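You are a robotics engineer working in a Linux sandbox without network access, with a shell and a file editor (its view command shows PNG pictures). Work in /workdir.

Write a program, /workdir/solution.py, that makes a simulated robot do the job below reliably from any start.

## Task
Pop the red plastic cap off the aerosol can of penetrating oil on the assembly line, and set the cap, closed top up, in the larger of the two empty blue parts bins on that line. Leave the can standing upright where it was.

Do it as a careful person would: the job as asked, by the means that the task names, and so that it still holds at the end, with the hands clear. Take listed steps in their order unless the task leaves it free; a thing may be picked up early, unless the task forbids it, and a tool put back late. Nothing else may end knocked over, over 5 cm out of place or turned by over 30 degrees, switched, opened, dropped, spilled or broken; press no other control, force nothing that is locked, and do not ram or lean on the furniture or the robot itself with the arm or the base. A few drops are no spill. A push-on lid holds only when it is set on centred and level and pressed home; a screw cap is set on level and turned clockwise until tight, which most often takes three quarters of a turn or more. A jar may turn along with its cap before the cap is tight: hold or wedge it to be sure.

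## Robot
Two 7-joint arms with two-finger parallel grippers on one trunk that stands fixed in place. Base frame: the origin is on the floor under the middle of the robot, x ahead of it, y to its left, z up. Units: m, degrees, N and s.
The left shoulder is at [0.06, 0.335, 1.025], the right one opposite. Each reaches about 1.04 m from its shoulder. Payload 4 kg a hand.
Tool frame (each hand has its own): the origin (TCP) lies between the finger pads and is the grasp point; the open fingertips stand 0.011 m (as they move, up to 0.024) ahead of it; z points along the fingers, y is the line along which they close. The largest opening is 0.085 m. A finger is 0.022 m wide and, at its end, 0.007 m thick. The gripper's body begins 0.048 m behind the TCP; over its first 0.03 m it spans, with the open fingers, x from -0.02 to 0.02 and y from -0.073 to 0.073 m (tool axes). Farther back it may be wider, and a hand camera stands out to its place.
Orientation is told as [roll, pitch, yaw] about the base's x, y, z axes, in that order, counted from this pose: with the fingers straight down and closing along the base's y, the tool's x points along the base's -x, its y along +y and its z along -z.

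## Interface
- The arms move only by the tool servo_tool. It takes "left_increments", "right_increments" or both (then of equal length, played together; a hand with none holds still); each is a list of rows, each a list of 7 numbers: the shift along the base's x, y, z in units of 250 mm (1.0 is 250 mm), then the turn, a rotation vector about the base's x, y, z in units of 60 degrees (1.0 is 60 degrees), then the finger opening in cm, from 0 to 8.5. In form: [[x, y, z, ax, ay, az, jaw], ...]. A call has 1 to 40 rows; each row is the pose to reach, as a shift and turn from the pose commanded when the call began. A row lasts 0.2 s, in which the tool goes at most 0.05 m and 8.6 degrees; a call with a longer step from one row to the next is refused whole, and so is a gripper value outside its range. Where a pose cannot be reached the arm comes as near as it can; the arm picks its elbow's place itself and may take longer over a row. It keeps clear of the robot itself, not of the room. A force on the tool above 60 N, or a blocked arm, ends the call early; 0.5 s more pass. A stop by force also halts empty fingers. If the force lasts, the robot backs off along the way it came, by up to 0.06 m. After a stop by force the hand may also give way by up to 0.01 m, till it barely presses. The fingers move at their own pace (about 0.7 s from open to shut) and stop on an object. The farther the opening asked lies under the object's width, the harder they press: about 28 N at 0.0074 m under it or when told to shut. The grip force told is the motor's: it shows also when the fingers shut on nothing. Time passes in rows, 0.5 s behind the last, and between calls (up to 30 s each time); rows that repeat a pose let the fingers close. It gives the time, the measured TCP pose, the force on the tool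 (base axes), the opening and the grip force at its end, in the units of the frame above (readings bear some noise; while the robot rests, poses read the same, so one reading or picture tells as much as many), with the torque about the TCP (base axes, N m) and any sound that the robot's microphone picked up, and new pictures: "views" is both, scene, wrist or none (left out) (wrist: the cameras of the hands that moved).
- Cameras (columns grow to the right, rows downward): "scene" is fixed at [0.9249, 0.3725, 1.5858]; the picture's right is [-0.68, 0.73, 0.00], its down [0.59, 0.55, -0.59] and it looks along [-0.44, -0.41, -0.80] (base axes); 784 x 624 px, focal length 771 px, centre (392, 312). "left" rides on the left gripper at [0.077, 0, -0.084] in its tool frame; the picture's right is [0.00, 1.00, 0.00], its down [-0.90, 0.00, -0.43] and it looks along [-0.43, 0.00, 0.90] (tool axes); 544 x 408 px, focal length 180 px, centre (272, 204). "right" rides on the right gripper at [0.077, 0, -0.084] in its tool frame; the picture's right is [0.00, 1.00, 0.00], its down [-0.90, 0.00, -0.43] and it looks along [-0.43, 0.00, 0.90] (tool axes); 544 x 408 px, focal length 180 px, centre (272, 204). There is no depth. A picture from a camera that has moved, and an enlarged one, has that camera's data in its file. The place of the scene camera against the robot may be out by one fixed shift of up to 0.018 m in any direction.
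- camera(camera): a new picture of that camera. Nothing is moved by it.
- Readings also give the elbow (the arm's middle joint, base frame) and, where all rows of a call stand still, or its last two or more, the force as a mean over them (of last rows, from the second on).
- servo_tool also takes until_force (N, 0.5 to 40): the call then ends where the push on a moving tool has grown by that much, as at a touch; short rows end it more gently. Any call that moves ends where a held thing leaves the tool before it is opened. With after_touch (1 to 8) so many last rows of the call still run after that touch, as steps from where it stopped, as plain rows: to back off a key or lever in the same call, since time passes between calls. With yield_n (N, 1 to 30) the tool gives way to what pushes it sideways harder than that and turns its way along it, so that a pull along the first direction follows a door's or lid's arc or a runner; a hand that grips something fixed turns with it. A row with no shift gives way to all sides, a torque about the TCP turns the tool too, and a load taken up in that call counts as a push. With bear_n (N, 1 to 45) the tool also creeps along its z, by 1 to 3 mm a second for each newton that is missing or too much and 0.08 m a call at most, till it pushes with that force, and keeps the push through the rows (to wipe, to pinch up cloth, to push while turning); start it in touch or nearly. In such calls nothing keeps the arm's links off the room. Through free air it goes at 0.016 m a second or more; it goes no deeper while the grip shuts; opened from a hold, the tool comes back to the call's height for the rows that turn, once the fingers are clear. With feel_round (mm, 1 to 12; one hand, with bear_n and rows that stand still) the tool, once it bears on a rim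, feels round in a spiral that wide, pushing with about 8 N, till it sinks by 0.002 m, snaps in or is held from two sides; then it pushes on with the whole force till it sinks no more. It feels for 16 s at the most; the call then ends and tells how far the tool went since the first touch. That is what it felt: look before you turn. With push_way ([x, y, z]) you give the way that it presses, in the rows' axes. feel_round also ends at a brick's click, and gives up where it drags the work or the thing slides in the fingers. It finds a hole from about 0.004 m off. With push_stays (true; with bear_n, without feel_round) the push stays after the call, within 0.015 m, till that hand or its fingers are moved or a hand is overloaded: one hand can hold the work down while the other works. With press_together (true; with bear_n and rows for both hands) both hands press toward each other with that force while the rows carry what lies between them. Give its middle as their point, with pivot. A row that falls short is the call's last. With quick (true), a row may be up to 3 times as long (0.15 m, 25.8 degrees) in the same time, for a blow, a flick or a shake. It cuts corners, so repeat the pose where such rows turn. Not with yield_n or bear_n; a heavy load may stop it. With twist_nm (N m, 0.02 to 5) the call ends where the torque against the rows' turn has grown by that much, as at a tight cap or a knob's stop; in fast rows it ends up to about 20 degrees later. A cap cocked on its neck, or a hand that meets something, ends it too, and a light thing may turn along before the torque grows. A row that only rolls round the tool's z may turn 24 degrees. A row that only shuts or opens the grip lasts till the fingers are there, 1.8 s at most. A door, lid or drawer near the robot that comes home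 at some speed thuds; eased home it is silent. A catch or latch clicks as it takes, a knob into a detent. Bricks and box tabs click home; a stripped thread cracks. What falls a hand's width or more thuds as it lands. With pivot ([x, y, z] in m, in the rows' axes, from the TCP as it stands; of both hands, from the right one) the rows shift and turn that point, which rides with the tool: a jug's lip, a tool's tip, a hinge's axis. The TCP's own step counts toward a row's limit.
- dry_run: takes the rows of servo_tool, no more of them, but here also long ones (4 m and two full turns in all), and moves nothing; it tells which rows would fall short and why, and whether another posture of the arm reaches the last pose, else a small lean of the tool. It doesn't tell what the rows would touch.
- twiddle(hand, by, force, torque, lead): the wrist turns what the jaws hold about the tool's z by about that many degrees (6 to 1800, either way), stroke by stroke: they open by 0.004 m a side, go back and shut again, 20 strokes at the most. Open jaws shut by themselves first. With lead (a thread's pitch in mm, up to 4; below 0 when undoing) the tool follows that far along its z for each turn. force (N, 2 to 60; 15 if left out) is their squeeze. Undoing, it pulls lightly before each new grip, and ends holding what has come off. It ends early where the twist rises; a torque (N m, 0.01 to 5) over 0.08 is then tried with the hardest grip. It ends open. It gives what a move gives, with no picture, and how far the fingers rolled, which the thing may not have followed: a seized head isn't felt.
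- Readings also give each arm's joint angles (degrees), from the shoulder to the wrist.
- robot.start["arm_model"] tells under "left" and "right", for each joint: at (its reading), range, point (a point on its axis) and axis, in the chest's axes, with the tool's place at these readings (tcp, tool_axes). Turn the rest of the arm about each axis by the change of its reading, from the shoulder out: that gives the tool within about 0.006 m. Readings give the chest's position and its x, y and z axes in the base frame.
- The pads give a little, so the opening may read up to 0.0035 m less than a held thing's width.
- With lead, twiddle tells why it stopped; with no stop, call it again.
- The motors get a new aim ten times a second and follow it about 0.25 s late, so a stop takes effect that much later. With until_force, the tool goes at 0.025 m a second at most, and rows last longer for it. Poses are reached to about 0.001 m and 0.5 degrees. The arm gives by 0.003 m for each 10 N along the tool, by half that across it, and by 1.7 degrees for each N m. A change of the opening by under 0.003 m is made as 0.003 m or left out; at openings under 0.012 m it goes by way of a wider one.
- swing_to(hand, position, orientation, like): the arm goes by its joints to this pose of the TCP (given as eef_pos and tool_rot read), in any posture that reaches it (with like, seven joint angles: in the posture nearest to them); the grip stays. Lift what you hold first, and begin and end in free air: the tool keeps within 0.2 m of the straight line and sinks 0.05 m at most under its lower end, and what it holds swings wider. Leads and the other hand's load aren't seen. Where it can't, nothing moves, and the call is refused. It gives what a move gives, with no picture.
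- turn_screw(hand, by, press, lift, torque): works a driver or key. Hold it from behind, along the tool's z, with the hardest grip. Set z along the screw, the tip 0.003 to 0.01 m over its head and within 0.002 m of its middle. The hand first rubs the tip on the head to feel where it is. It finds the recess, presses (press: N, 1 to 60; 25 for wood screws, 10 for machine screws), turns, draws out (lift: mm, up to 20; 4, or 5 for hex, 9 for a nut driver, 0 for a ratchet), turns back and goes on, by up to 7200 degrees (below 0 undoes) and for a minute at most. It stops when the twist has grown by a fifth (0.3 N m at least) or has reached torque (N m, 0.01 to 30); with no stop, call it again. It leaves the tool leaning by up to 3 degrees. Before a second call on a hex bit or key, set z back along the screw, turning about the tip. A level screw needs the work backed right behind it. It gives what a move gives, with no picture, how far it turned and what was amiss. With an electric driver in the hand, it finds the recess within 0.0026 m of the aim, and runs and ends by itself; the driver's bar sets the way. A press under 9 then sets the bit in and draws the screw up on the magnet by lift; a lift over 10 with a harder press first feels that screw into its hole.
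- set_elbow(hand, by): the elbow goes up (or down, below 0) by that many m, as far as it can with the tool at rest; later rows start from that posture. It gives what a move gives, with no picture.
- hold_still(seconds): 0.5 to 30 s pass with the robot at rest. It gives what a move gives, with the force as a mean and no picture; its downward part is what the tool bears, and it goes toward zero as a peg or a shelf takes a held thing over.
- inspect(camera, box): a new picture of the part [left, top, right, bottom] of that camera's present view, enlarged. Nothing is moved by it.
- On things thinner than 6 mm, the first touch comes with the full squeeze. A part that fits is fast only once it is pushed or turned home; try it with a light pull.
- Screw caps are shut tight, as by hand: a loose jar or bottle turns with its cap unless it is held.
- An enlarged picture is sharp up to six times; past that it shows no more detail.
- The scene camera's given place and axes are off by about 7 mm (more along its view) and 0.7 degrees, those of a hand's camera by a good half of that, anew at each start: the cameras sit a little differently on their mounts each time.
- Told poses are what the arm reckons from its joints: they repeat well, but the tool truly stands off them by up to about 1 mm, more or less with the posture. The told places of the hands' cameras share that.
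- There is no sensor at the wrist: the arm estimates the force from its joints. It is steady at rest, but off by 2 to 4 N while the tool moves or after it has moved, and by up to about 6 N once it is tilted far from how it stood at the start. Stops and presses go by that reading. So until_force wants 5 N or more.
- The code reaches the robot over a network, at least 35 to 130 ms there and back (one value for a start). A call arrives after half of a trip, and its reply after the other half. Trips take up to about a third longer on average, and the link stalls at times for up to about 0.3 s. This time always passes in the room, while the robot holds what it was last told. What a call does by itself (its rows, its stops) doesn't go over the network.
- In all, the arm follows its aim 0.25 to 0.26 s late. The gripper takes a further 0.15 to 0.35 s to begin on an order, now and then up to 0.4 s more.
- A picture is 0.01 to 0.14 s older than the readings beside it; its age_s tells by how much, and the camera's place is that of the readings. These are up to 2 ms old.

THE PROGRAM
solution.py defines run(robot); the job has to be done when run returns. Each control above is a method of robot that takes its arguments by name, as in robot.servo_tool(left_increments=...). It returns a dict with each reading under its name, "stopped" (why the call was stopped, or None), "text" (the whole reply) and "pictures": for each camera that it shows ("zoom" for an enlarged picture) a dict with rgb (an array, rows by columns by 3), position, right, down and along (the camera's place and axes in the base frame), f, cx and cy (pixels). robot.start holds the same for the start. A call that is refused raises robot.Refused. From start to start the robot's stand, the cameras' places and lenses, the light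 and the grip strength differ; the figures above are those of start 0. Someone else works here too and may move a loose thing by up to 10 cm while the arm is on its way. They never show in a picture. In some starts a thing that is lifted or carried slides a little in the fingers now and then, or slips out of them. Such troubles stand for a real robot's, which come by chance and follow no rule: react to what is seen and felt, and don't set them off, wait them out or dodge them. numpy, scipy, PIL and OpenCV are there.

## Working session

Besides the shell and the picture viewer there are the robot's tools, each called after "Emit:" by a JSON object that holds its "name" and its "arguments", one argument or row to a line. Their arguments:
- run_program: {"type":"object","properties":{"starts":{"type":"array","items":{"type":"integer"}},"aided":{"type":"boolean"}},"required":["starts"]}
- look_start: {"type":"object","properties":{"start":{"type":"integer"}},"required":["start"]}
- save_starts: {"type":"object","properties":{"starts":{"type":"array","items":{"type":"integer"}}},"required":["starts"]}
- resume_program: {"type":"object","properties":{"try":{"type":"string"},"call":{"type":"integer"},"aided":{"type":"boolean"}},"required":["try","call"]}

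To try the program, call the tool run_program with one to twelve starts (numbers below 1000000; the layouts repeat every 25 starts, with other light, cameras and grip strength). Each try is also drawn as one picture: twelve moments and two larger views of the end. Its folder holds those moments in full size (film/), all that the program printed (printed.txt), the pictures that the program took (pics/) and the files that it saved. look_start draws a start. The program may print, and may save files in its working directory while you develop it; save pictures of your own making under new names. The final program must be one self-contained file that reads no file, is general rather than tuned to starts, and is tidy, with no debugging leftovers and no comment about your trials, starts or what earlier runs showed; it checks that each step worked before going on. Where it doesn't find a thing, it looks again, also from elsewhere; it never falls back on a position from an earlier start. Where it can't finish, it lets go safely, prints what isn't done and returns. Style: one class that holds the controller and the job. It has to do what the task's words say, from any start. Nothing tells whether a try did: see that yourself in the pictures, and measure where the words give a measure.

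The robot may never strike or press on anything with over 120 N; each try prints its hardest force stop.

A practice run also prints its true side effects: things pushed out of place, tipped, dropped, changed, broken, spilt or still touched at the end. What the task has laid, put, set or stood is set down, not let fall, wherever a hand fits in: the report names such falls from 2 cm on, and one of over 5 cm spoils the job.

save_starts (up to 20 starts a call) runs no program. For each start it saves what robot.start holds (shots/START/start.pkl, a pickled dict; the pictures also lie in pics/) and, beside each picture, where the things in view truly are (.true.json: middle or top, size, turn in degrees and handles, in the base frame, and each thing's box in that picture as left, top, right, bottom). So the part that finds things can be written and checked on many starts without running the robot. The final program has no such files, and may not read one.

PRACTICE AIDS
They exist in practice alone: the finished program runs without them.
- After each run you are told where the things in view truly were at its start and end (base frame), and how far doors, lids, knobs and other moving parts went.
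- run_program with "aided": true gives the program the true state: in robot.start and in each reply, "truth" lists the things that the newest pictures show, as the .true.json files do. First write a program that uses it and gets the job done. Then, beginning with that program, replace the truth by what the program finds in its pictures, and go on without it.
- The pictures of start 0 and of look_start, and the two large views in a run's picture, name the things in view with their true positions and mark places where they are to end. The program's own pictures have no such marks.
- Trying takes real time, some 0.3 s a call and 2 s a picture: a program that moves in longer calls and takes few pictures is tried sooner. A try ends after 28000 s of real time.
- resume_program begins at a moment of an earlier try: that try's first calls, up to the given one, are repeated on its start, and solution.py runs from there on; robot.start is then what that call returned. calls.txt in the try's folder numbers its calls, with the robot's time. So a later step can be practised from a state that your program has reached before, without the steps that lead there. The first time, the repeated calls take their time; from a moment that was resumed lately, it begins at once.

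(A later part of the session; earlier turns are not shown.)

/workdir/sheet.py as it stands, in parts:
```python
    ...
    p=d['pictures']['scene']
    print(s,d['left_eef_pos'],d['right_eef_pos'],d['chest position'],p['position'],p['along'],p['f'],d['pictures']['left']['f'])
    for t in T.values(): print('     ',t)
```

View /workdir/sheet_scene.png

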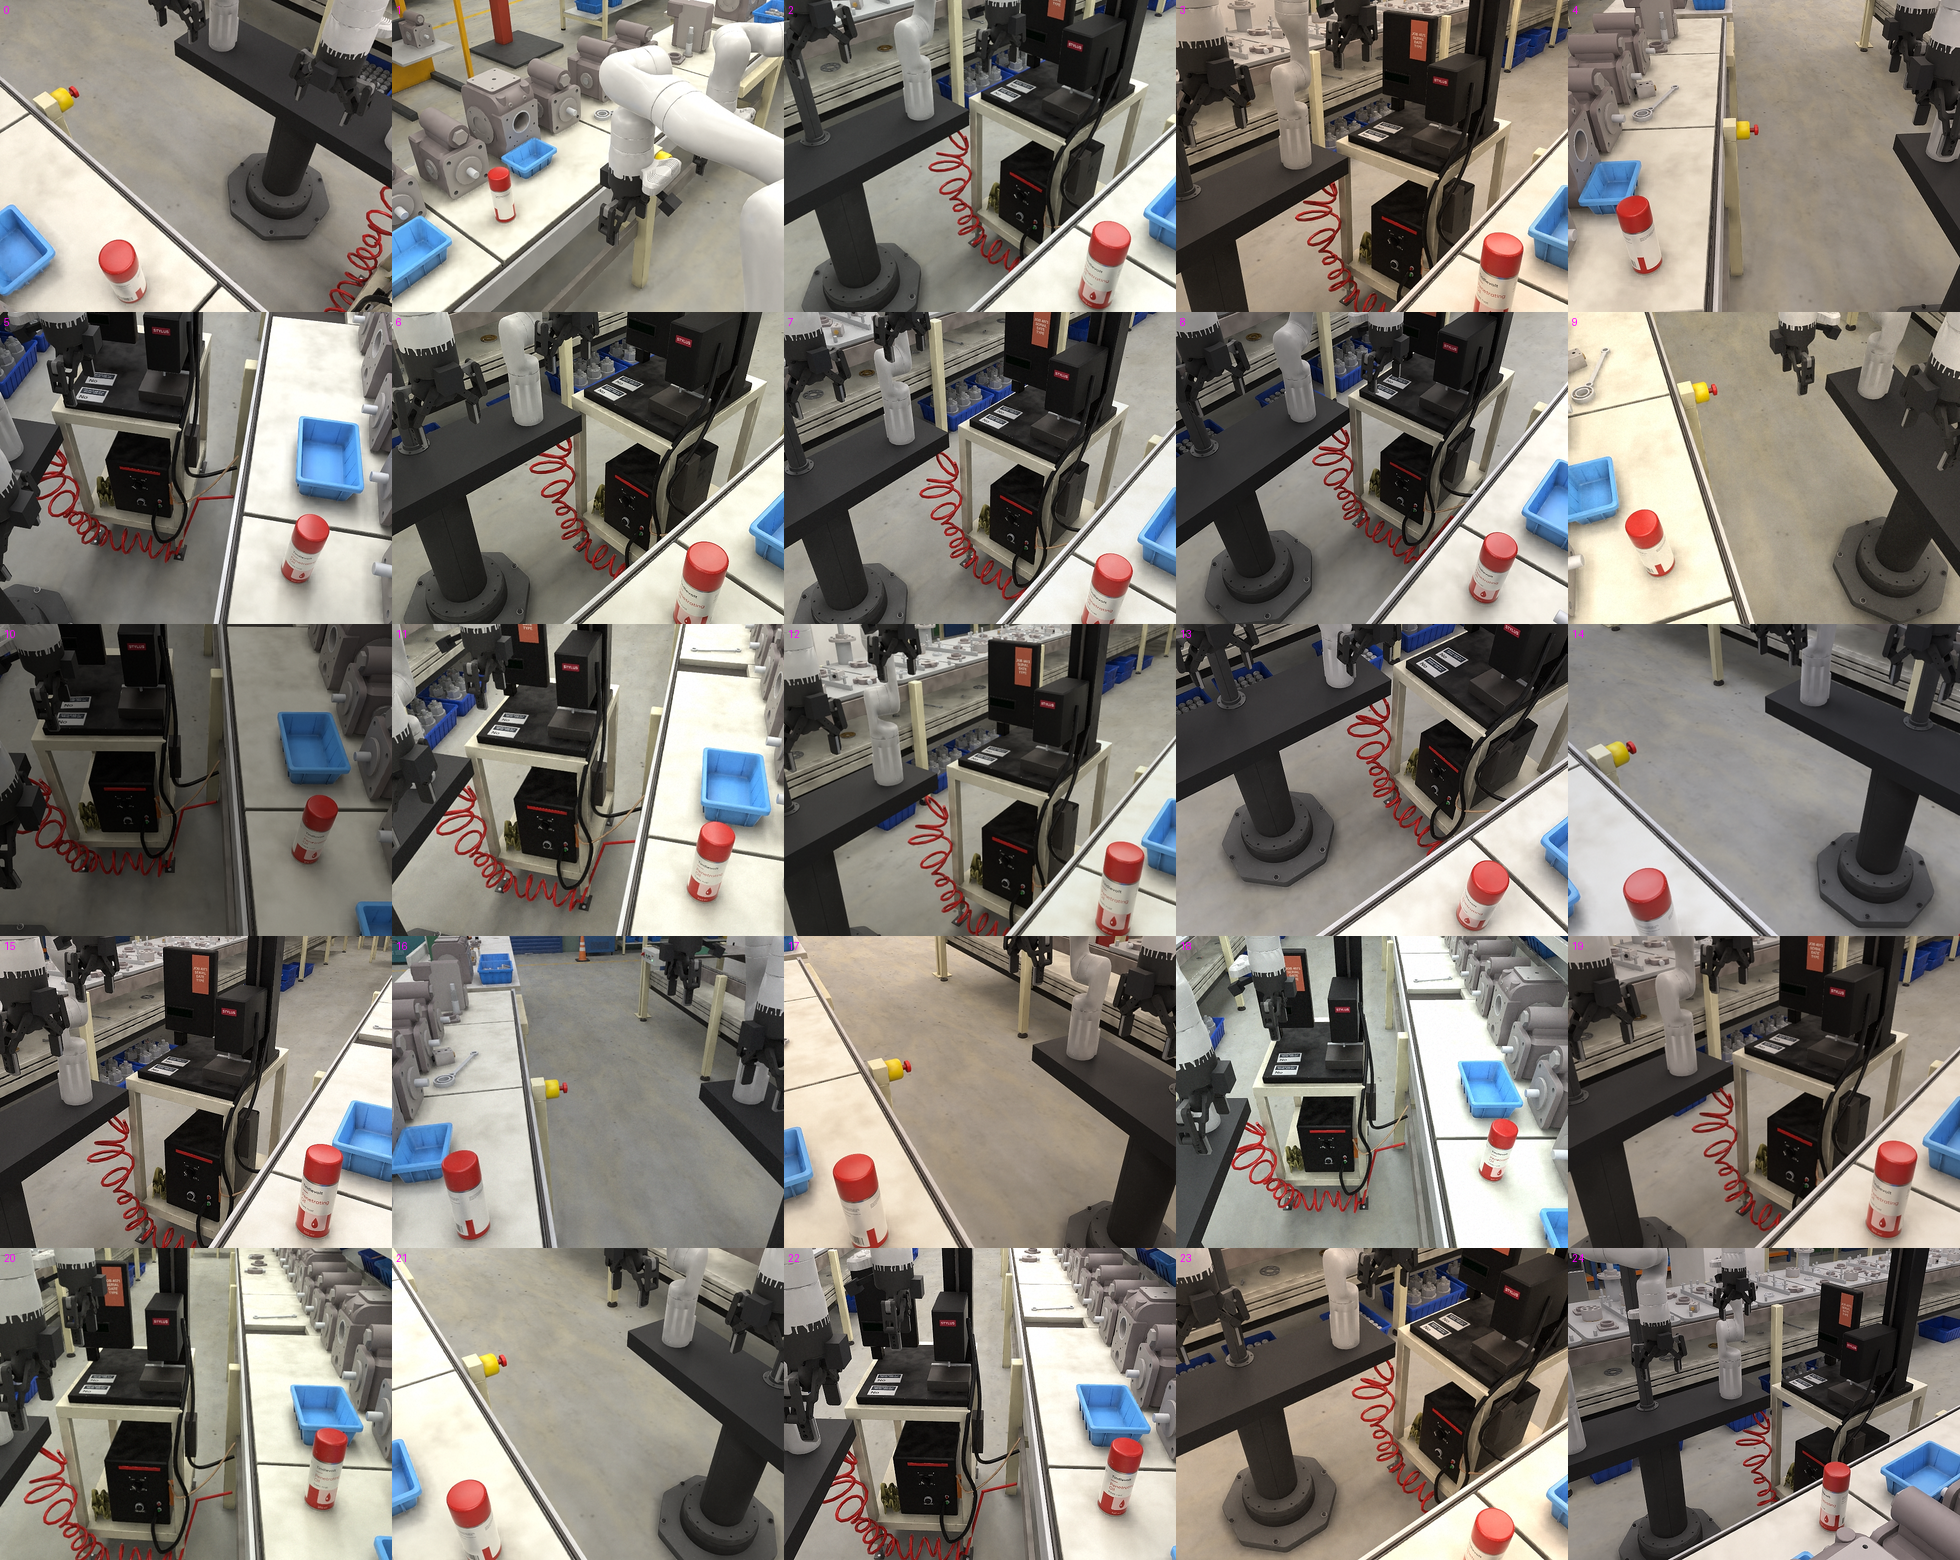

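View /workdir/sheet_left.png

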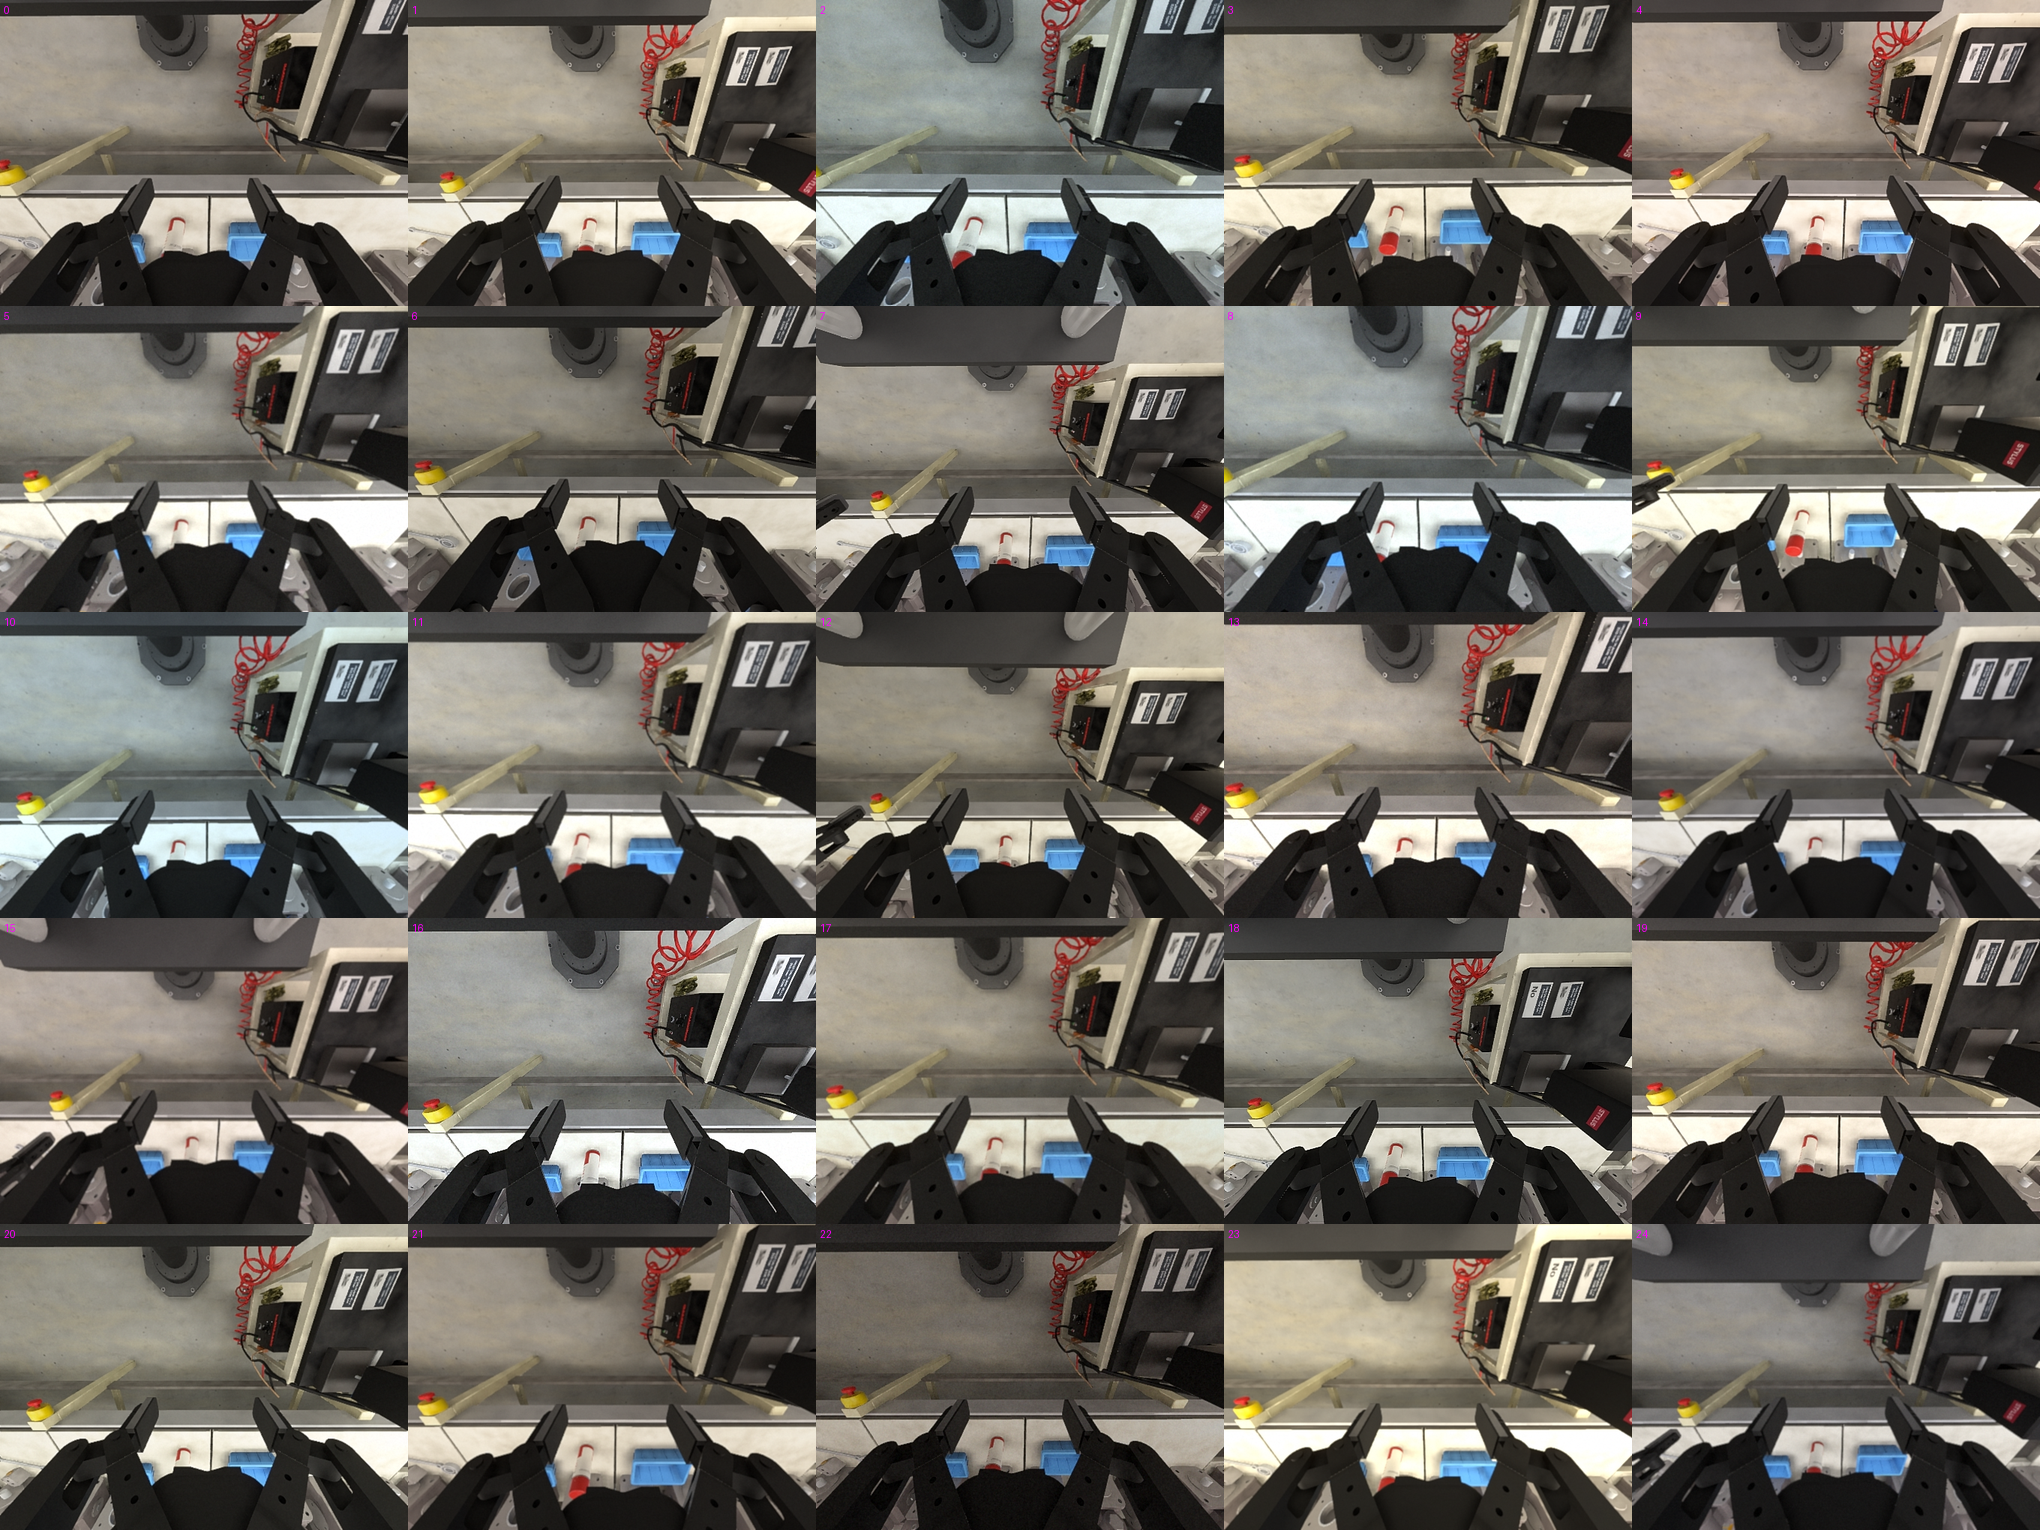

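View /workdir/runs/002_start1/pics/000_scene.png

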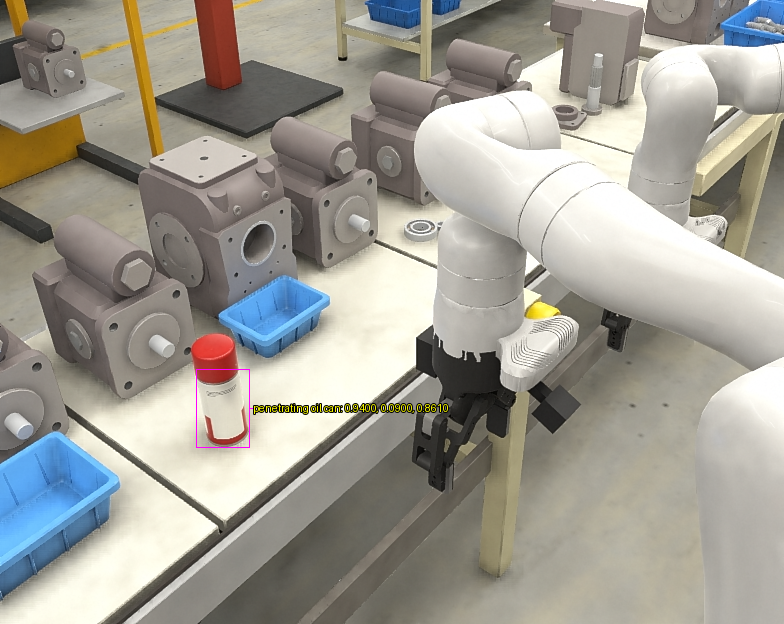

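View /workdir/shots/5/pics/000_scene.png

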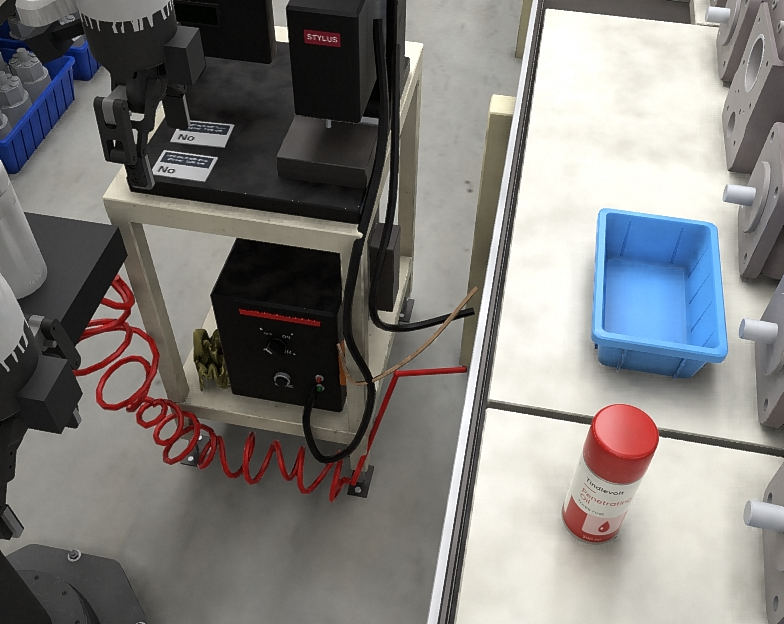

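View /workdir/shots/20/pics/000_scene.png

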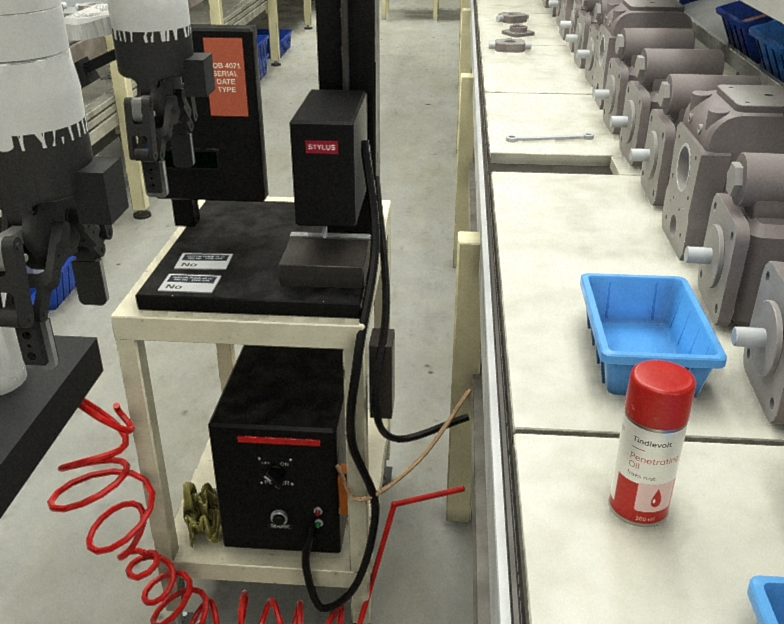

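View /workdir/shots/24/pics/000_scene.png

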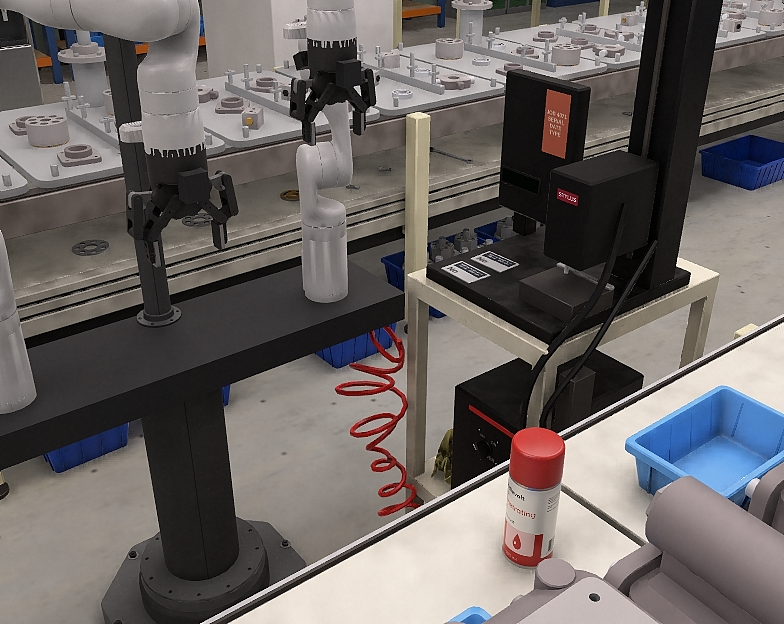

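```bash
cd /workdir; mkdir -p dev; cat > dev/geo.py <<'E'
import pickle,json,numpy as np,cv2
from PIL import Image,ImageDraw
def load(s): return pickle.load(open(f'/workdir/shots/{s}/start.pkl','rb'))
def canx(s):
    for c in ['scene','left','right']:
        for t in json.load(open(f'/workdir/shots/{s}/pics/000_{c}.true.json'))['things']:
            if 'can' in t['name']: return t['centre'][0]
def pic(path):
    p=json.load(open(path.replace('.png','.json')))
    for k in ('position','right','down','along'): p[k]=np.array(p[k])
    p['rgb']=np.array(Image.open(path).convert('RGB'));return p
def proj(p,X):
    d=np.asarray(X)-p['position'];z=d@p['along']
    return np.stack([p['cx']+p['f']*(d@p['right'])/z,p['cy']+p['f']*(d@p['down'])/z],-1)
def ray(p,u,v):
    d=p['along']+p['right']*(u-p['cx'])/p['f']+p['down']*(v-p['cy'])/p['f'];return d/np.linalg.norm(d)
def onz(p,u,v,z):
    d=ray(p,u,v);return p['position']+d*(z-p['position'][2])/d[2]
def tri(obs):
    A=np.zeros((3,3));b=np.zeros(3)
    for p,u,v in obs:
        d=ray(p,u,v);M=np.eye(3)-np.outer(d,d);A+=M;b+=M@p['position']
    return np.linalg.solve(A,b)
def ortho(p,z,x0=0.6,x1=1.25,y0=-0.6,y1=0.7,res=0.001,grid=True):
    xs=np.arange(x1,x0,-res);ys=np.arange(y1,y0,-res)
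    X,Y=np.meshgrid(xs,ys,indexing='ij')
    uv=proj(p,np.stack([X,Y,np.full_like(X,z)],-1)).astype(np.float32)-0.5
    im=cv2.remap(p['rgb'],uv[...,0],uv[...,1],cv2.INTER_LINEAR)
    if grid:
        for x in np.arange(np.ceil(x0*10)/10,x1,0.1):
            r=int((x1-x)/res);cv2.line(im,(0,r),(im.shape[1],r),(0,160,0),1);cv2.putText(im,f'{x:.1f}',(2,r-2),0,0.45,(255,0,255),1)
        for y in np.arange(np.ceil(y0*10)/10,y1,0.1):
            c=int((y1-y)/res);cv2.line(im,(c,0),(c,im.shape[0]),(0,160,0),1);cv2.putText(im,f'{y:.1f}',(c+2,12),0,0.45,(255,0,255),1)
    return im
E
cd dev; python3 -c "
from geo import *
ims=[]
for s in (1,4,10):
    p=load(s)['pictures']['scene']; print(canx(s))
    ims.append(ortho(p,0.78,0.7,1.2))
Image.fromarray(np.vstack(ims)).save('o.png')
"
```

```text
0.94
0.94
0.94
```

View /workdir/dev/o.png

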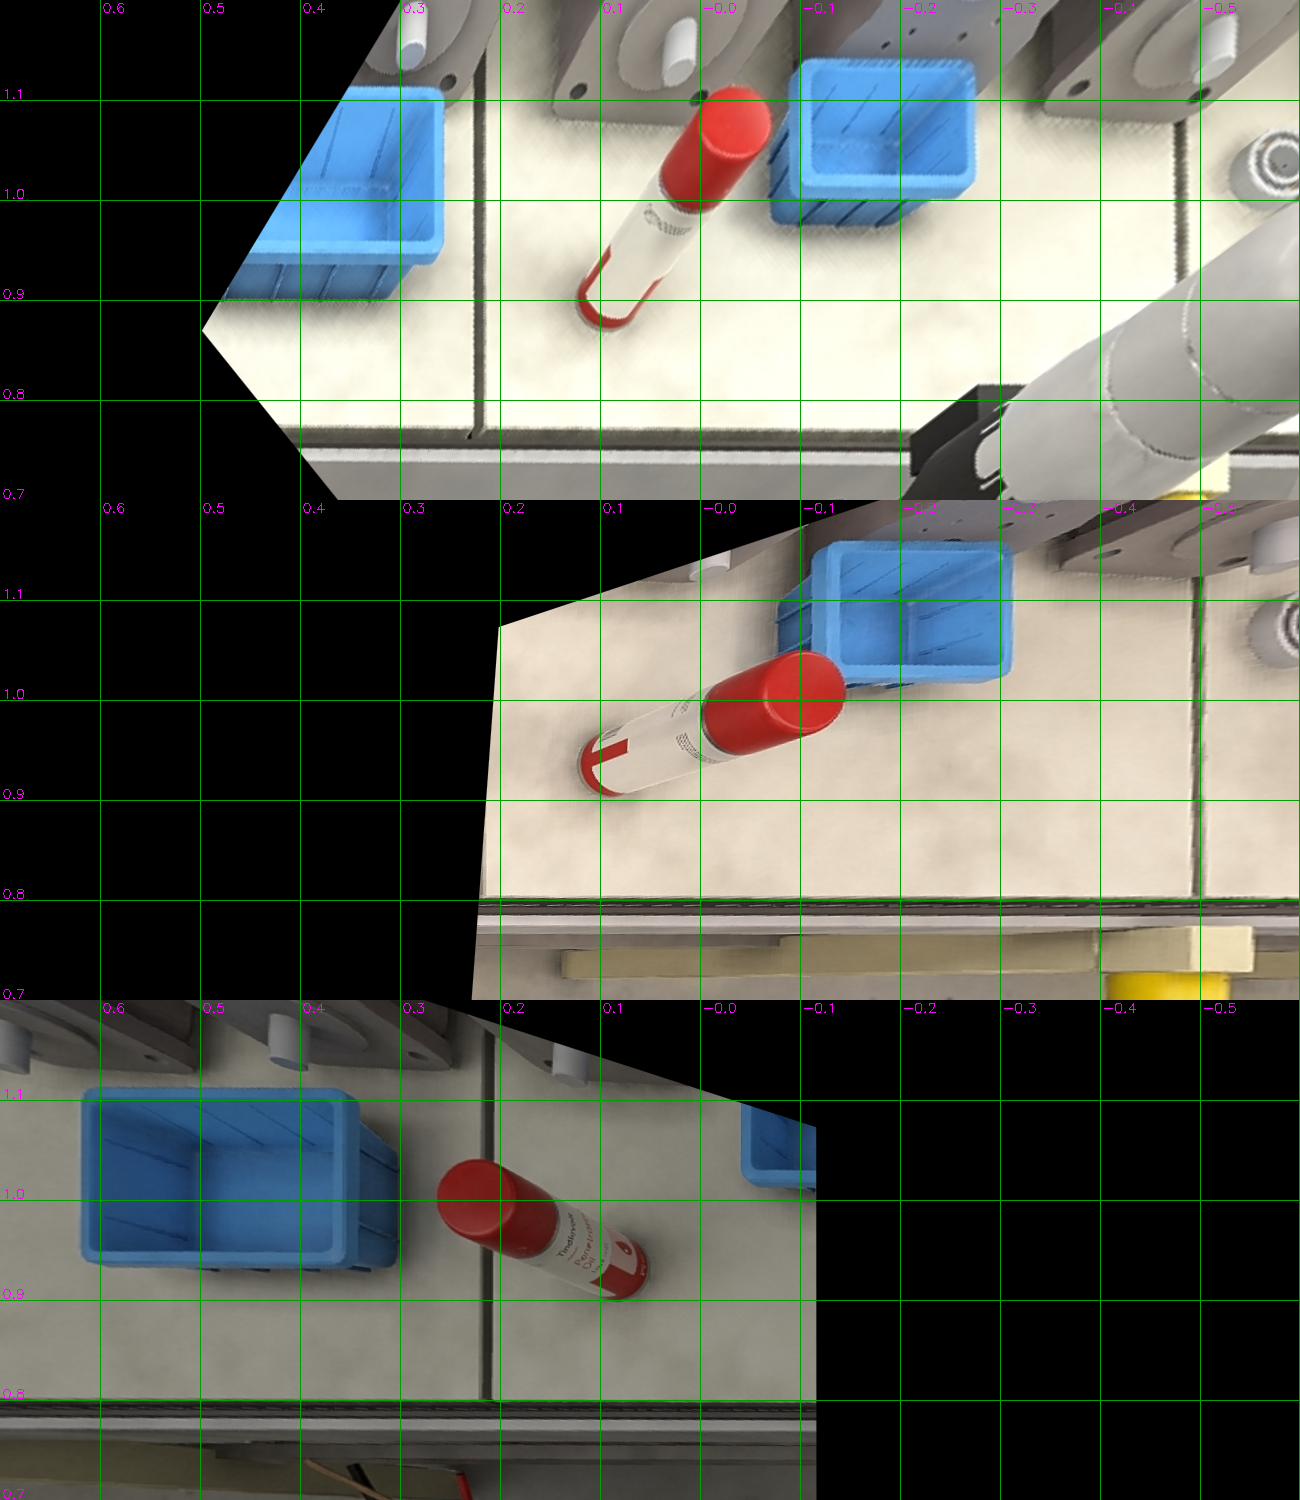

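```bash
cd /workdir; cat > dev/base.py <<'E'
import numpy as np, pickle, json
from scipy.spatial.transform import Rotation as Rot
R0=np.diag([-1.,1.,-1.])
def aim(yaw,pitch,roll=0):
    """fingers point to heading yaw, pitch below the horizontal, camera on top"""
    y,p=np.radians([yaw,pitch])
    z=np.array([np.cos(p)*np.cos(y),np.cos(p)*np.sin(y),-np.sin(p)])
    yy=np.array([np.sin(y),-np.cos(y),0])
    return np.column_stack([np.cross(yy,z),yy,z])@Rot.from_euler('z',roll,degrees=True).as_matrix()
class B:
    def __init__(s,robot):
        s.r=robot;s.last=dict(robot.start);s.jaw={'left':8.5,'right':8.5};s.n=0
    def pose(s,h):
        return np.array(s.last[h+'_eef_pos']),Rot.from_euler('xyz',s.last[h+'_tool_rot'],degrees=True).as_matrix()@R0
    def note(s,r,tag=''):
        s.last.update(r)
        print(tag,'stopped',r['stopped'],'|',' ; '.join(l for l in r['text'].split('\n') if not l.startswith(('chest','pictures'))))
        return r
    def move(s,goals,step=0.04,hold=0,tag='',**kw):
        n=1;plan={}
        for h,(p,R) in goals.items():
            p0,Ra=s.pose(h)
            d=np.zeros(3) if p is None else np.array(p)-p0
            w=np.zeros(3) if R is None else Rot.from_matrix(R@Ra.T).as_rotvec(degrees=True)
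            plan[h]=d,w;n=max(n,int(np.ceil(np.linalg.norm(d)/step)),int(np.ceil(np.linalg.norm(w)/8)))
        a={h+'_increments':[[*(d*t/0.25),*(w*t/60),s.jaw[h]] for t in list(np.arange(1,n+1)/n)+[1]*hold] for h,(d,w) in plan.items()}
        a={k:np.array(v).tolist() for k,v in a.items()}
        return s.note(s.r.servo_tool(**a,**kw),tag)
    def shot(s,cam,name):
        r=s.r.camera(camera=cam);p=r['pictures'][cam]
        pickle.dump(dict(pic=p,state={k:v for k,v in s.last.items() if k!='pictures'}),open(name+'.pkl','wb'))
        return p
    def unfold(s):
        yaw=lambda a:Rot.from_euler('z',a,degrees=True).as_matrix()@R0
        s.move({'left':([0.48,0.28,1.12],yaw(90)),'right':([0.48,-0.24,1.12],yaw(-90))},tag='u1')
        s.move({'left':([0.62,0.28,1.08],aim(0,45)),'right':([0.62,-0.20,1.08],aim(15,45))},tag='u2')
E
cat dev/base.py > solution.py; cat >> solution.py <<'E'
def run(robot):
    b=B(robot)
    print(robot.start.get('truth'))
    b.unfold()
    b.shot('left','l0');b.shot('right','r0');b.shot('scene','s0')
    b.move({'left':([0.80,0.40,1.0],aim(0,45)),'right':([0.76,-0.02,0.90],aim(28,15))},hold=2)
    b.shot('left','l1');b.shot('right','r1');b.shot('scene','s1')
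    b.move({'left':([0.93,0.40,0.96],aim(5,45))},hold=2)
    b.shot('left','l2');b.shot('scene','s2')
    b.move({'left':([0.86,0.30,0.96],aim(5,40))},hold=2)
    b.shot('left','l3')
    b.move({'left':([0.85,0.125,1.05],aim(-18,40))},hold=2)
    b.shot('left','l4');b.shot('scene','s4')
    print(b.last.get('truth'))
E
```

```text
(no output)
```

Emit:
{"name": "run_program", "arguments": {
  "starts": [1],
  "aided": true
}}

```text
start 1: the program ran to its end; ended at 15 s after 17 calls; force stops 0; side effects: none; picture: runs/004_start1/film.png
truly, at the start (base frame, m): penetrating oil can middle [0.94, 0.09, 0.861], turned 0.0 degrees
truly, at the end (base frame, m): penetrating oil can middle [0.94, 0.09, 0.861], turned 0.0 degrees; lid middle [0.94, 0.09, 0.933], turned 0.0 degrees; parts bin middle [1.065, -0.145, 0.81], turned 0.0 degrees; parts bin middle [1.0, 0.409, 0.817], turned 0.0 degrees; pump body middle [1.204, 0.071, 0.907], turned -93.0 degrees
truly, parts that move: marking machine head slides from -7 (shut) to 22 (open) mm: 0 at the start, 0 to 0 on the way, 0 at the end; assembly line stop button slides from 0 (shut) to 10 (open) mm: 0 at the start, 0 to 0 on the way, 0 at the end
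ght_gripper_width: 0.0852 ; right_grip_force: 0.1 ; right_joint angles: [10.6, 56.4, -15.9, 101.7, 6.1, -50.8, 11.4] ; right_elbow: [0.4049, -0.2712, 1.2592] ; left joints allow a turn about the tool's z of: [200.0, -200.0]
 stopped None | clock: 12.9 ; left_eef_pos: [0.8601, 0.3005, 0.9605] ; left_tool_rot: [0.4, 50.1, -174.6] ; left_force: [0.3, -2.1, 3.4] ; left_mean force: [-0.81, -1.7, 3.7] ; left_wrist_torque: [0.06, 0.5, 0.33] ; left_gripper_width: 0.0852 ; left_grip_force: 0.1 ; left_joint angles: [13.6, 45.3, 16.0, 76.9, -11.5, 9.5, -2.1] ; left_elbow: [0.353, 0.265, 1.319] ; right_eef_pos: [0.7595, -0.0207, 0.8996] ; right_tool_rot: [1.2, 75.2, -150.6] ; right_force: [-1.3, 1.7, 0.1] ; right_mean force: [-1.41, 1.62, 0.15] ; right_wrist_torque: [-0.33, -0.12, -0.08] ; right_gripper_width: 0.0852 ; right_grip_force: 0.0 ; right_joint angles: [10.6, 56.4, -15.9, 101.7, 6.1, -50.8, 11.4] ; right_elbow: [0.4049, -0.2712, 1.2592] ; left joints allow a turn about the tool's z of: [240.0, -220.0]
 stopped None | clock: 14.9 ; left_eef_pos: [0.8501, 0.1246, 1.0503] ; left_tool_rot: [0.1, 49.9, 162.3] ; left_force: [0.2, -1.7, 3.9] ; left_mean force: [-0.05, -2.15, 3.59] ; left_wrist_torque: [0.34, 0.41, 0.26] ; left_gripper_width: 0.0852 ; left_grip_force: 0.1 ; left_joint angles: [12.7, 41.6, -0.8, 65.0, -7.7, 23.8, 10.3] ; left_elbow: [0.3341, 0.2742, 1.3399] ; right_eef_pos: [0.7595, -0.0206, 0.8997] ; right_tool_rot: [1.2, 75.2, -150.6] ; right_force: [-1.1, 2.3, 0.4] ; right_mean force: [-1.31, 2.17, 0.5] ; right_wrist_torque: [-0.38, -0.06, -0.15] ; right_gripper_width: 0.0852 ; right_grip_force: 0.0 ; right_joint angles: [10.6, 56.4, -15.9, 101.7, 6.1, -50.8, 11.4] ; right_elbow: [0.4049, -0.2712, 1.2592] ; left joints allow a turn about the tool's z of: [210.0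, -220.0]
[{'name': 'penetrating oil can', 'centre': [0.94, 0.09, 0.861], 'size': [0.066, 0.066, 0.162], 'yaw': 0.0, 'tilt': 0, 'foot_top_z': [0.78, 0.941]}, {'name': 'lid', 'centre': [0.94, 0.09, 0.933], 'size': [0.066, 0.066, 0.046], 'yaw': 0.0, 'tilt': 0, 'foot_top_z': [0.91, 0.956]}, {'name': 'parts bin', 'centre': [1.065, -0.145, 0.81], 'size': [0.125, 0.17, 0.06], 'yaw': 0.0, 'tilt': 0, 'foot_top_z': [0.78, 0.84]}, {'name': 'parts bin', 'centre': [1.0, 0.409, 0.817], 'size': [0.16, 0.24, 0.075], 'yaw': 0.0, 'tilt': 0, 'foot_top_z': [0.78, 0.855]}, {'name': 'pump body', 'centre': [1.204, 0.071, 0.907], 'size': [0.164, 0.25, 0.255], 'yaw': -93.0, 'tilt': 0, 'foot_top_z': [0.78, 1.035]}]
```

View /workdir/runs/004_start1/film.png

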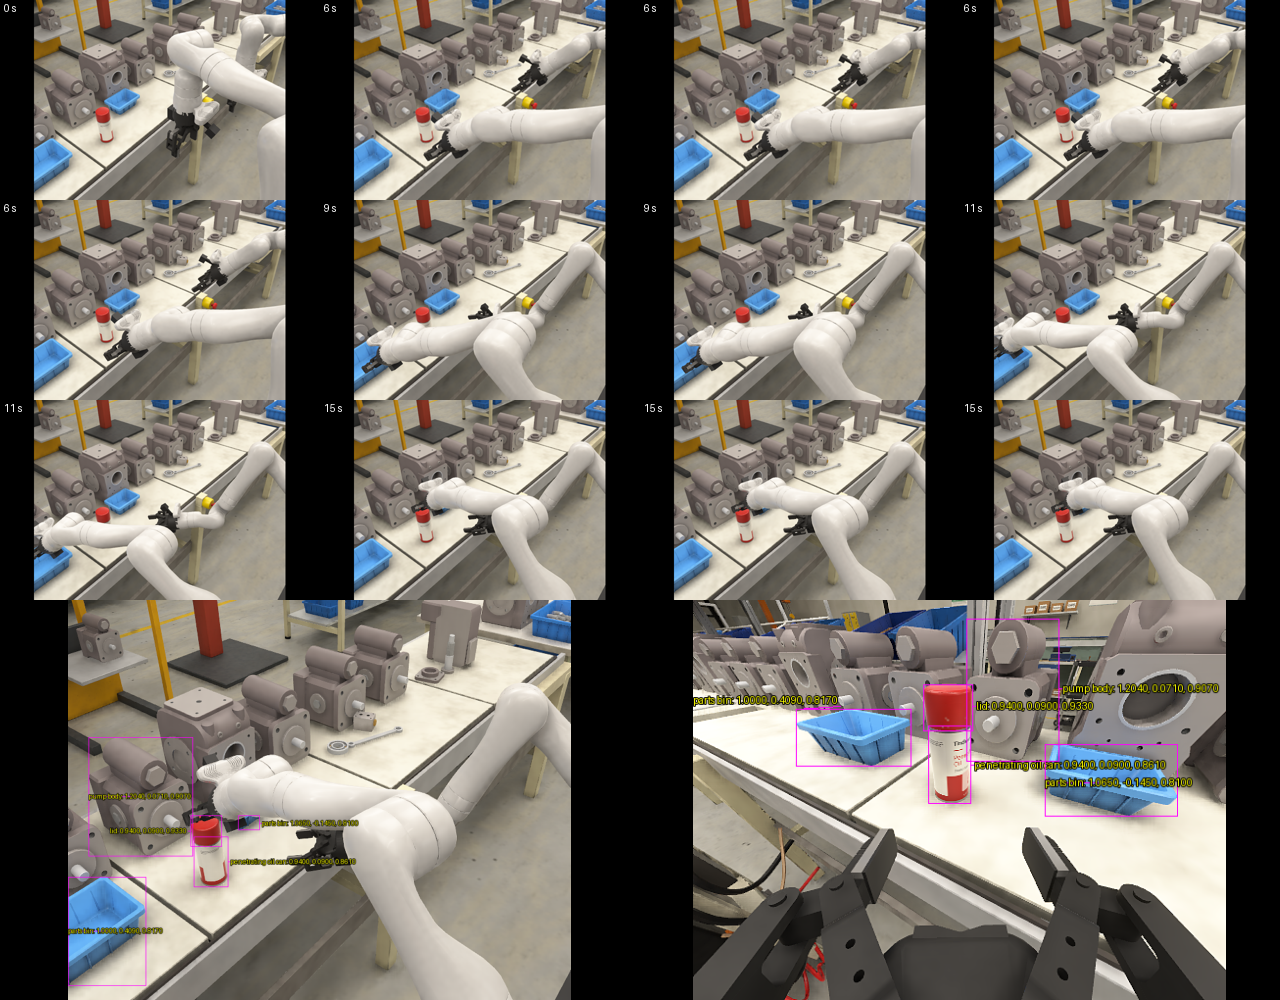

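```bash
cd /workdir/runs/004_start1; ls . pics film; cat calls.txt; cat printed.txt | cut -c1-900; cat > /workdir/dev/mont.py <<'E'
import sys
from PIL import Image,ImageDraw
def mont(files,out,cols=3,size=None):
    ims=[Image.open(f).convert('RGB') for f in files]
    w,h=size or (max(i.width for i in ims),max(i.height for i in ims))
    S=Image.new('RGB',(w*cols,h*((len(ims)+cols-1)//cols)))
    for k,(f,i) in enumerate(zip(files,ims)):
        if i.width>w or i.height>h: i.thumbnail((w,h),Image.LANCZOS)
        ImageDraw.Draw(i).text((3,3),'/'.join(f.split('/')[-3:]),fill=(255,0,255))
        S.paste(i,(w*(k%cols),h*(k//cols)))
    S.save(out)
if __name__=='__main__': mont(sys.argv[3:],sys.argv[1],int(sys.argv[2]),(544,408))
E
python3 /workdir/dev/mont.py /workdir/dev/m.png 3 $(ls pics/*left.png pics/*right.png | sort)
```

```text
.:
calls.txt
film
film.png
l0.pkl
l1.pkl
l2.pkl
l3.pkl
l4.pkl
pics
printed.txt
r0.pkl
r1.pkl
s0.pkl
s1.pkl
s2.pkl
s4.pkl
solution.py

film:
00_0s.png
01_6s.png
02_6s.png
03_6s.png
04_6s.png
05_9s.png
06_9s.png
07_11s.png
08_11s.png
09_15s.png
10_15s.png
11_15s.png

pics:
000_left.json
000_left.png
000_right.json
000_right.png
000_scene.json
000_scene.png
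004_left.json
004_left.png
005_right.json
005_right.png
006_scene.json
006_scene.png
008_left.json
008_left.png
009_right.json
009_right.png
010_scene.json
010_scene.png
012_left.json
012_left.png
013_scene.json
013_scene.png
015_left.json
015_left.png
017_left.json
017_left.png
018_scene.json
018_scene.png
1 3.0 s servo_tool
2 6.2 s servo_tool
3 6.3 s camera
4 6.3 s camera
5 6.4 s camera
6 9.0 s servo_tool
7 9.1 s camera
8 9.1 s camera
9 9.2 s camera
10 11.0 s servo_tool
11 11.1 s camera
12 11.1 s camera
13 12.9 s servo_tool
14 12.9 s camera
15 14.9 s servo_tool
16 15.0 s camera
17 15.0 s camera
[{'name': 'penetrating oil can', 'centre': [0.94, 0.09, 0.861], 'size': [0.066, 0.066, 0.162], 'yaw': 0.0, 'tilt': 0, 'foot_top_z': [0.78, 0.941]}]
u1 stopped None | clock: 3.0 ; left_eef_pos: [0.4802, 0.28, 1.1203] ; left_tool_rot: [0.2, 0.2, 90.2] ; left_force: [-1.4, -1.4, 1.2] ; left_wrist_torque: [0.21, -0.44, 0.02] ; left_gripper_width: 0.0852 ; left_grip_force: 0.1 ; left_joint angles: [3.3, 15.3, -4.5, 75.0, 1.0, 89.9, 82.3] ; left_elbow: [0.171, 0.3289, 1.431] ; right_eef_pos: [0.4799, -0.2402, 1.1205] ; right_tool_rot: [0.1, 0.0, -90.1] ; right_force: [1.3, 2.0, -0.2] ; right_wrist_torque: [-0.27, 0.15, -0.03] ; right_gripper_width: 0.0852 ; right_grip_force: 0.1 ; right_joint angles: [-2.6, 17.2, -21.1, 73.5, 6.2, 90.3, 72.3] ; right_elbow: [0.182, -0.3411, 1.4271] ; left joints allow a turn about the tool's z of: [100.0, -270.0] ; right joints allow a turn about the tool's z of: [260.0, -110.0]
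u2 stopped None | clock: 6.2 ; left_eef_pos: [0.6196, 0.2801, 1.0796] ; left_tool_rot: [-0.4, 44.9, 179.5] ; left_force: [-0.6, -1.7, 3.5] ; left_wrist_torque: [0.1, 0.24, 0.29] ; left_gripper_width: 0.0852 ; left_grip_force: 0.0 ; left_joint angles: [25.9, 8.7, 20.5, 108.6, 5.7, 18.8, -11.2] ; left_elbow: [0.1219, 0.3059, 1.4401] ; right_eef_pos: [0.6204, -0.1992, 1.0799] ; right_tool_rot: [-0.3, 44.8, -165.3] ; right_force: [-2.0, 0.4, -0.7] ; right_wrist_torque: [-0.22, -0.33, -0.09] ; right_gripper_width: 0.0852 ; right_grip_force: 0.1 ; right_joint angles: [6.0, 10.6, -6.6, 105.8, -3.2, 19.0, 5.4] ; right_elbow: [0.137, -0.3271, 1.4389] ; left joints allow a turn about the tool's z of: [240.0, -230.0] ; right joints allow a turn about the tool's z of: [240.0, -230.0]
 stopped None | clock: 9.0 ; left_eef_pos: [0.7999, 0.3999, 0.9999] ; left_tool_rot: [-0.1, 45.0, -179.8] ; left_force: [-1.6, -1.4, 4.2] ; left_mean force: [-0.65, -1.46, 3.25] ; left_wrist_torque: [0.1, 0.18, 0.3] ; left_gripper_width: 0.0852 ; left_grip_force: 0.0 ; left_joint angles: [-8.8, 36.1, -2.0, 81.7, -13.1, 18.0, 18.3] ; left_elbow: [0.3039, 0.3728, 1.365] ; right_eef_pos: [0.7595, -0.0208, 0.8994] ; right_tool_rot: [1.2, 75.2, -150.6] ; right_force: [-1.7, 0.6, 0.7] ; right_mean force: [-1.05, 1.19, 0.08] ; right_wrist_torque: [-0.3, -0.04, -0.01] ; right_gripper_width: 0.0852 ; right_grip_force: 0.1 ; right_joint angles: [10.6, 56.4, -15.9, 101.7, 6.2, -50.8, 11.4] ; right_elbow: [0.4049, -0.2712, 1.2592] ; left joints allow a turn about the tool's z of: [220.0, -230.0] ; right joints allow a turn about the tool's z of: [320.0, -310.0]
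 stopped None | clock: 11.0 ; left_eef_pos: [0.93, 0.3999, 0.96] ; left_tool_rot: [-0.1, 44.8, -175.3] ; left_force: [-1.2, 0.0, 4.2] ; left_mean force: [-0.41, -0.57, 3.71] ; left_wrist_torque: [-0.04, 0.36, 0.25] ; left_gripper_width: 0.0852 ; left_grip_force: 0.1 ; left_joint angles: [-1.6, 56.3, 8.6, 48.3, -12.0, 31.1, 6.4] ; left_elbow: [0.4102, 0.3449, 1.2569] ; right_eef_pos: [0.7596, -0.0207, 0.8997] ; right_tool_rot: [1.2, 75.2, -150.6] ; right_force: [-1.7, 1.7, 0.3] ; right_mean force: [-1.77, 1.5, 0.63] ; right_wrist_torque: [-0.34, -0.1, -0.15] ; right_gripper_width: 0.0852 ; right_grip_force: 0.1 ; right_joint angles: [10.6, 56.4, -15.9, 101.7, 6.1, -50.8, 11.4] ; right_elbow: [0.4049, -0.2712, 1.2592] ; left joints allow a turn about the tool's z of: [200.0, -200.0]
 stopped None | clock: 12.9 ; left_eef_pos: [0.8601, 0.3005, 0.9605] ; left_tool_rot: [0.4, 50.1, -174.6] ; left_force: [0.3, -2.1, 3.4] ; left_mean force: [-0.81, -1.7, 3.7] ; left_wrist_torque: [0.06, 0.5, 0.33] ; left_gripper_width: 0.0852 ; left_grip_force: 0.1 ; left_joint angles: [13.6, 45.3, 16.0, 76.9, -11.5, 9.5, -2.1] ; left_elbow: [0.353, 0.265, 1.319] ; right_eef_pos: [0.7595, -0.0207, 0.8996] ; right_tool_rot: [1.2, 75.2, -150.6] ; right_force: [-1.3, 1.7, 0.1] ; right_mean force: [-1.41, 1.62, 0.15] ; right_wrist_torque: [-0.33, -0.12, -0.08] ; right_gripper_width: 0.0852 ; right_grip_force: 0.0 ; right_joint angles: [10.6, 56.4, -15.9, 101.7, 6.1, -50.8, 11.4] ; right_elbow: [0.4049, -0.2712, 1.2592] ; left joints allow a turn about the tool's z of: [240.0, -220.0]
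 stopped None | clock: 14.9 ; left_eef_pos: [0.8501, 0.1246, 1.0503] ; left_tool_rot: [0.1, 49.9, 162.3] ; left_force: [0.2, -1.7, 3.9] ; left_mean force: [-0.05, -2.15, 3.59] ; left_wrist_torque: [0.34, 0.41, 0.26] ; left_gripper_width: 0.0852 ; left_grip_force: 0.1 ; left_joint angles: [12.7, 41.6, -0.8, 65.0, -7.7, 23.8, 10.3] ; left_elbow: [0.3341, 0.2742, 1.3399] ; right_eef_pos: [0.7595, -0.0206, 0.8997] ; right_tool_rot: [1.2, 75.2, -150.6] ; right_force: [-1.1, 2.3, 0.4] ; right_mean force: [-1.31, 2.17, 0.5] ; right_wrist_torque: [-0.38, -0.06, -0.15] ; right_gripper_width: 0.0852 ; right_grip_force: 0.0 ; right_joint angles: [10.6, 56.4, -15.9, 101.7, 6.1, -50.8, 11.4] ; right_elbow: [0.4049, -0.2712, 1.2592] ; left joints allow a turn about the tool's z of: [210.0, -220.0]
[{'name': 'penetrating oil can', 'centre': [0.94, 0.09, 0.861], 'size': [0.066, 0.066, 0.162], 'yaw': 0.0, 'tilt': 0, 'foot_top_z': [0.78, 0.941]}, {'name': 'lid', 'centre': [0.94, 0.09, 0.933], 'size': [0.066, 0.066, 0.046], 'yaw': 0.0, 'tilt': 0, 'foot_top_z': [0.91, 0.956]}, {'name': 'parts bin', 'centre': [1.065, -0.145, 0.81], 'size': [0.125, 0.17, 0.06], 'yaw': 0.0, 'tilt': 0, 'foot_top_z': [0.78, 0.84]}, {'name': 'parts bin', 'centre': [1.0, 0.409, 0.817], 'size': [0.16, 0.24, 0.075], 'yaw': 0.0, 'tilt': 0, 'foot_top_z': [0.78, 0.855]}, {'name': 'pump body', 'centre': [1.204, 0.071, 0.907], 'size': [0.164, 0.25, 0.255], 'yaw': -93.0, 'tilt': 0, 'foot_top_z': [0.78, 1.035]}]
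```

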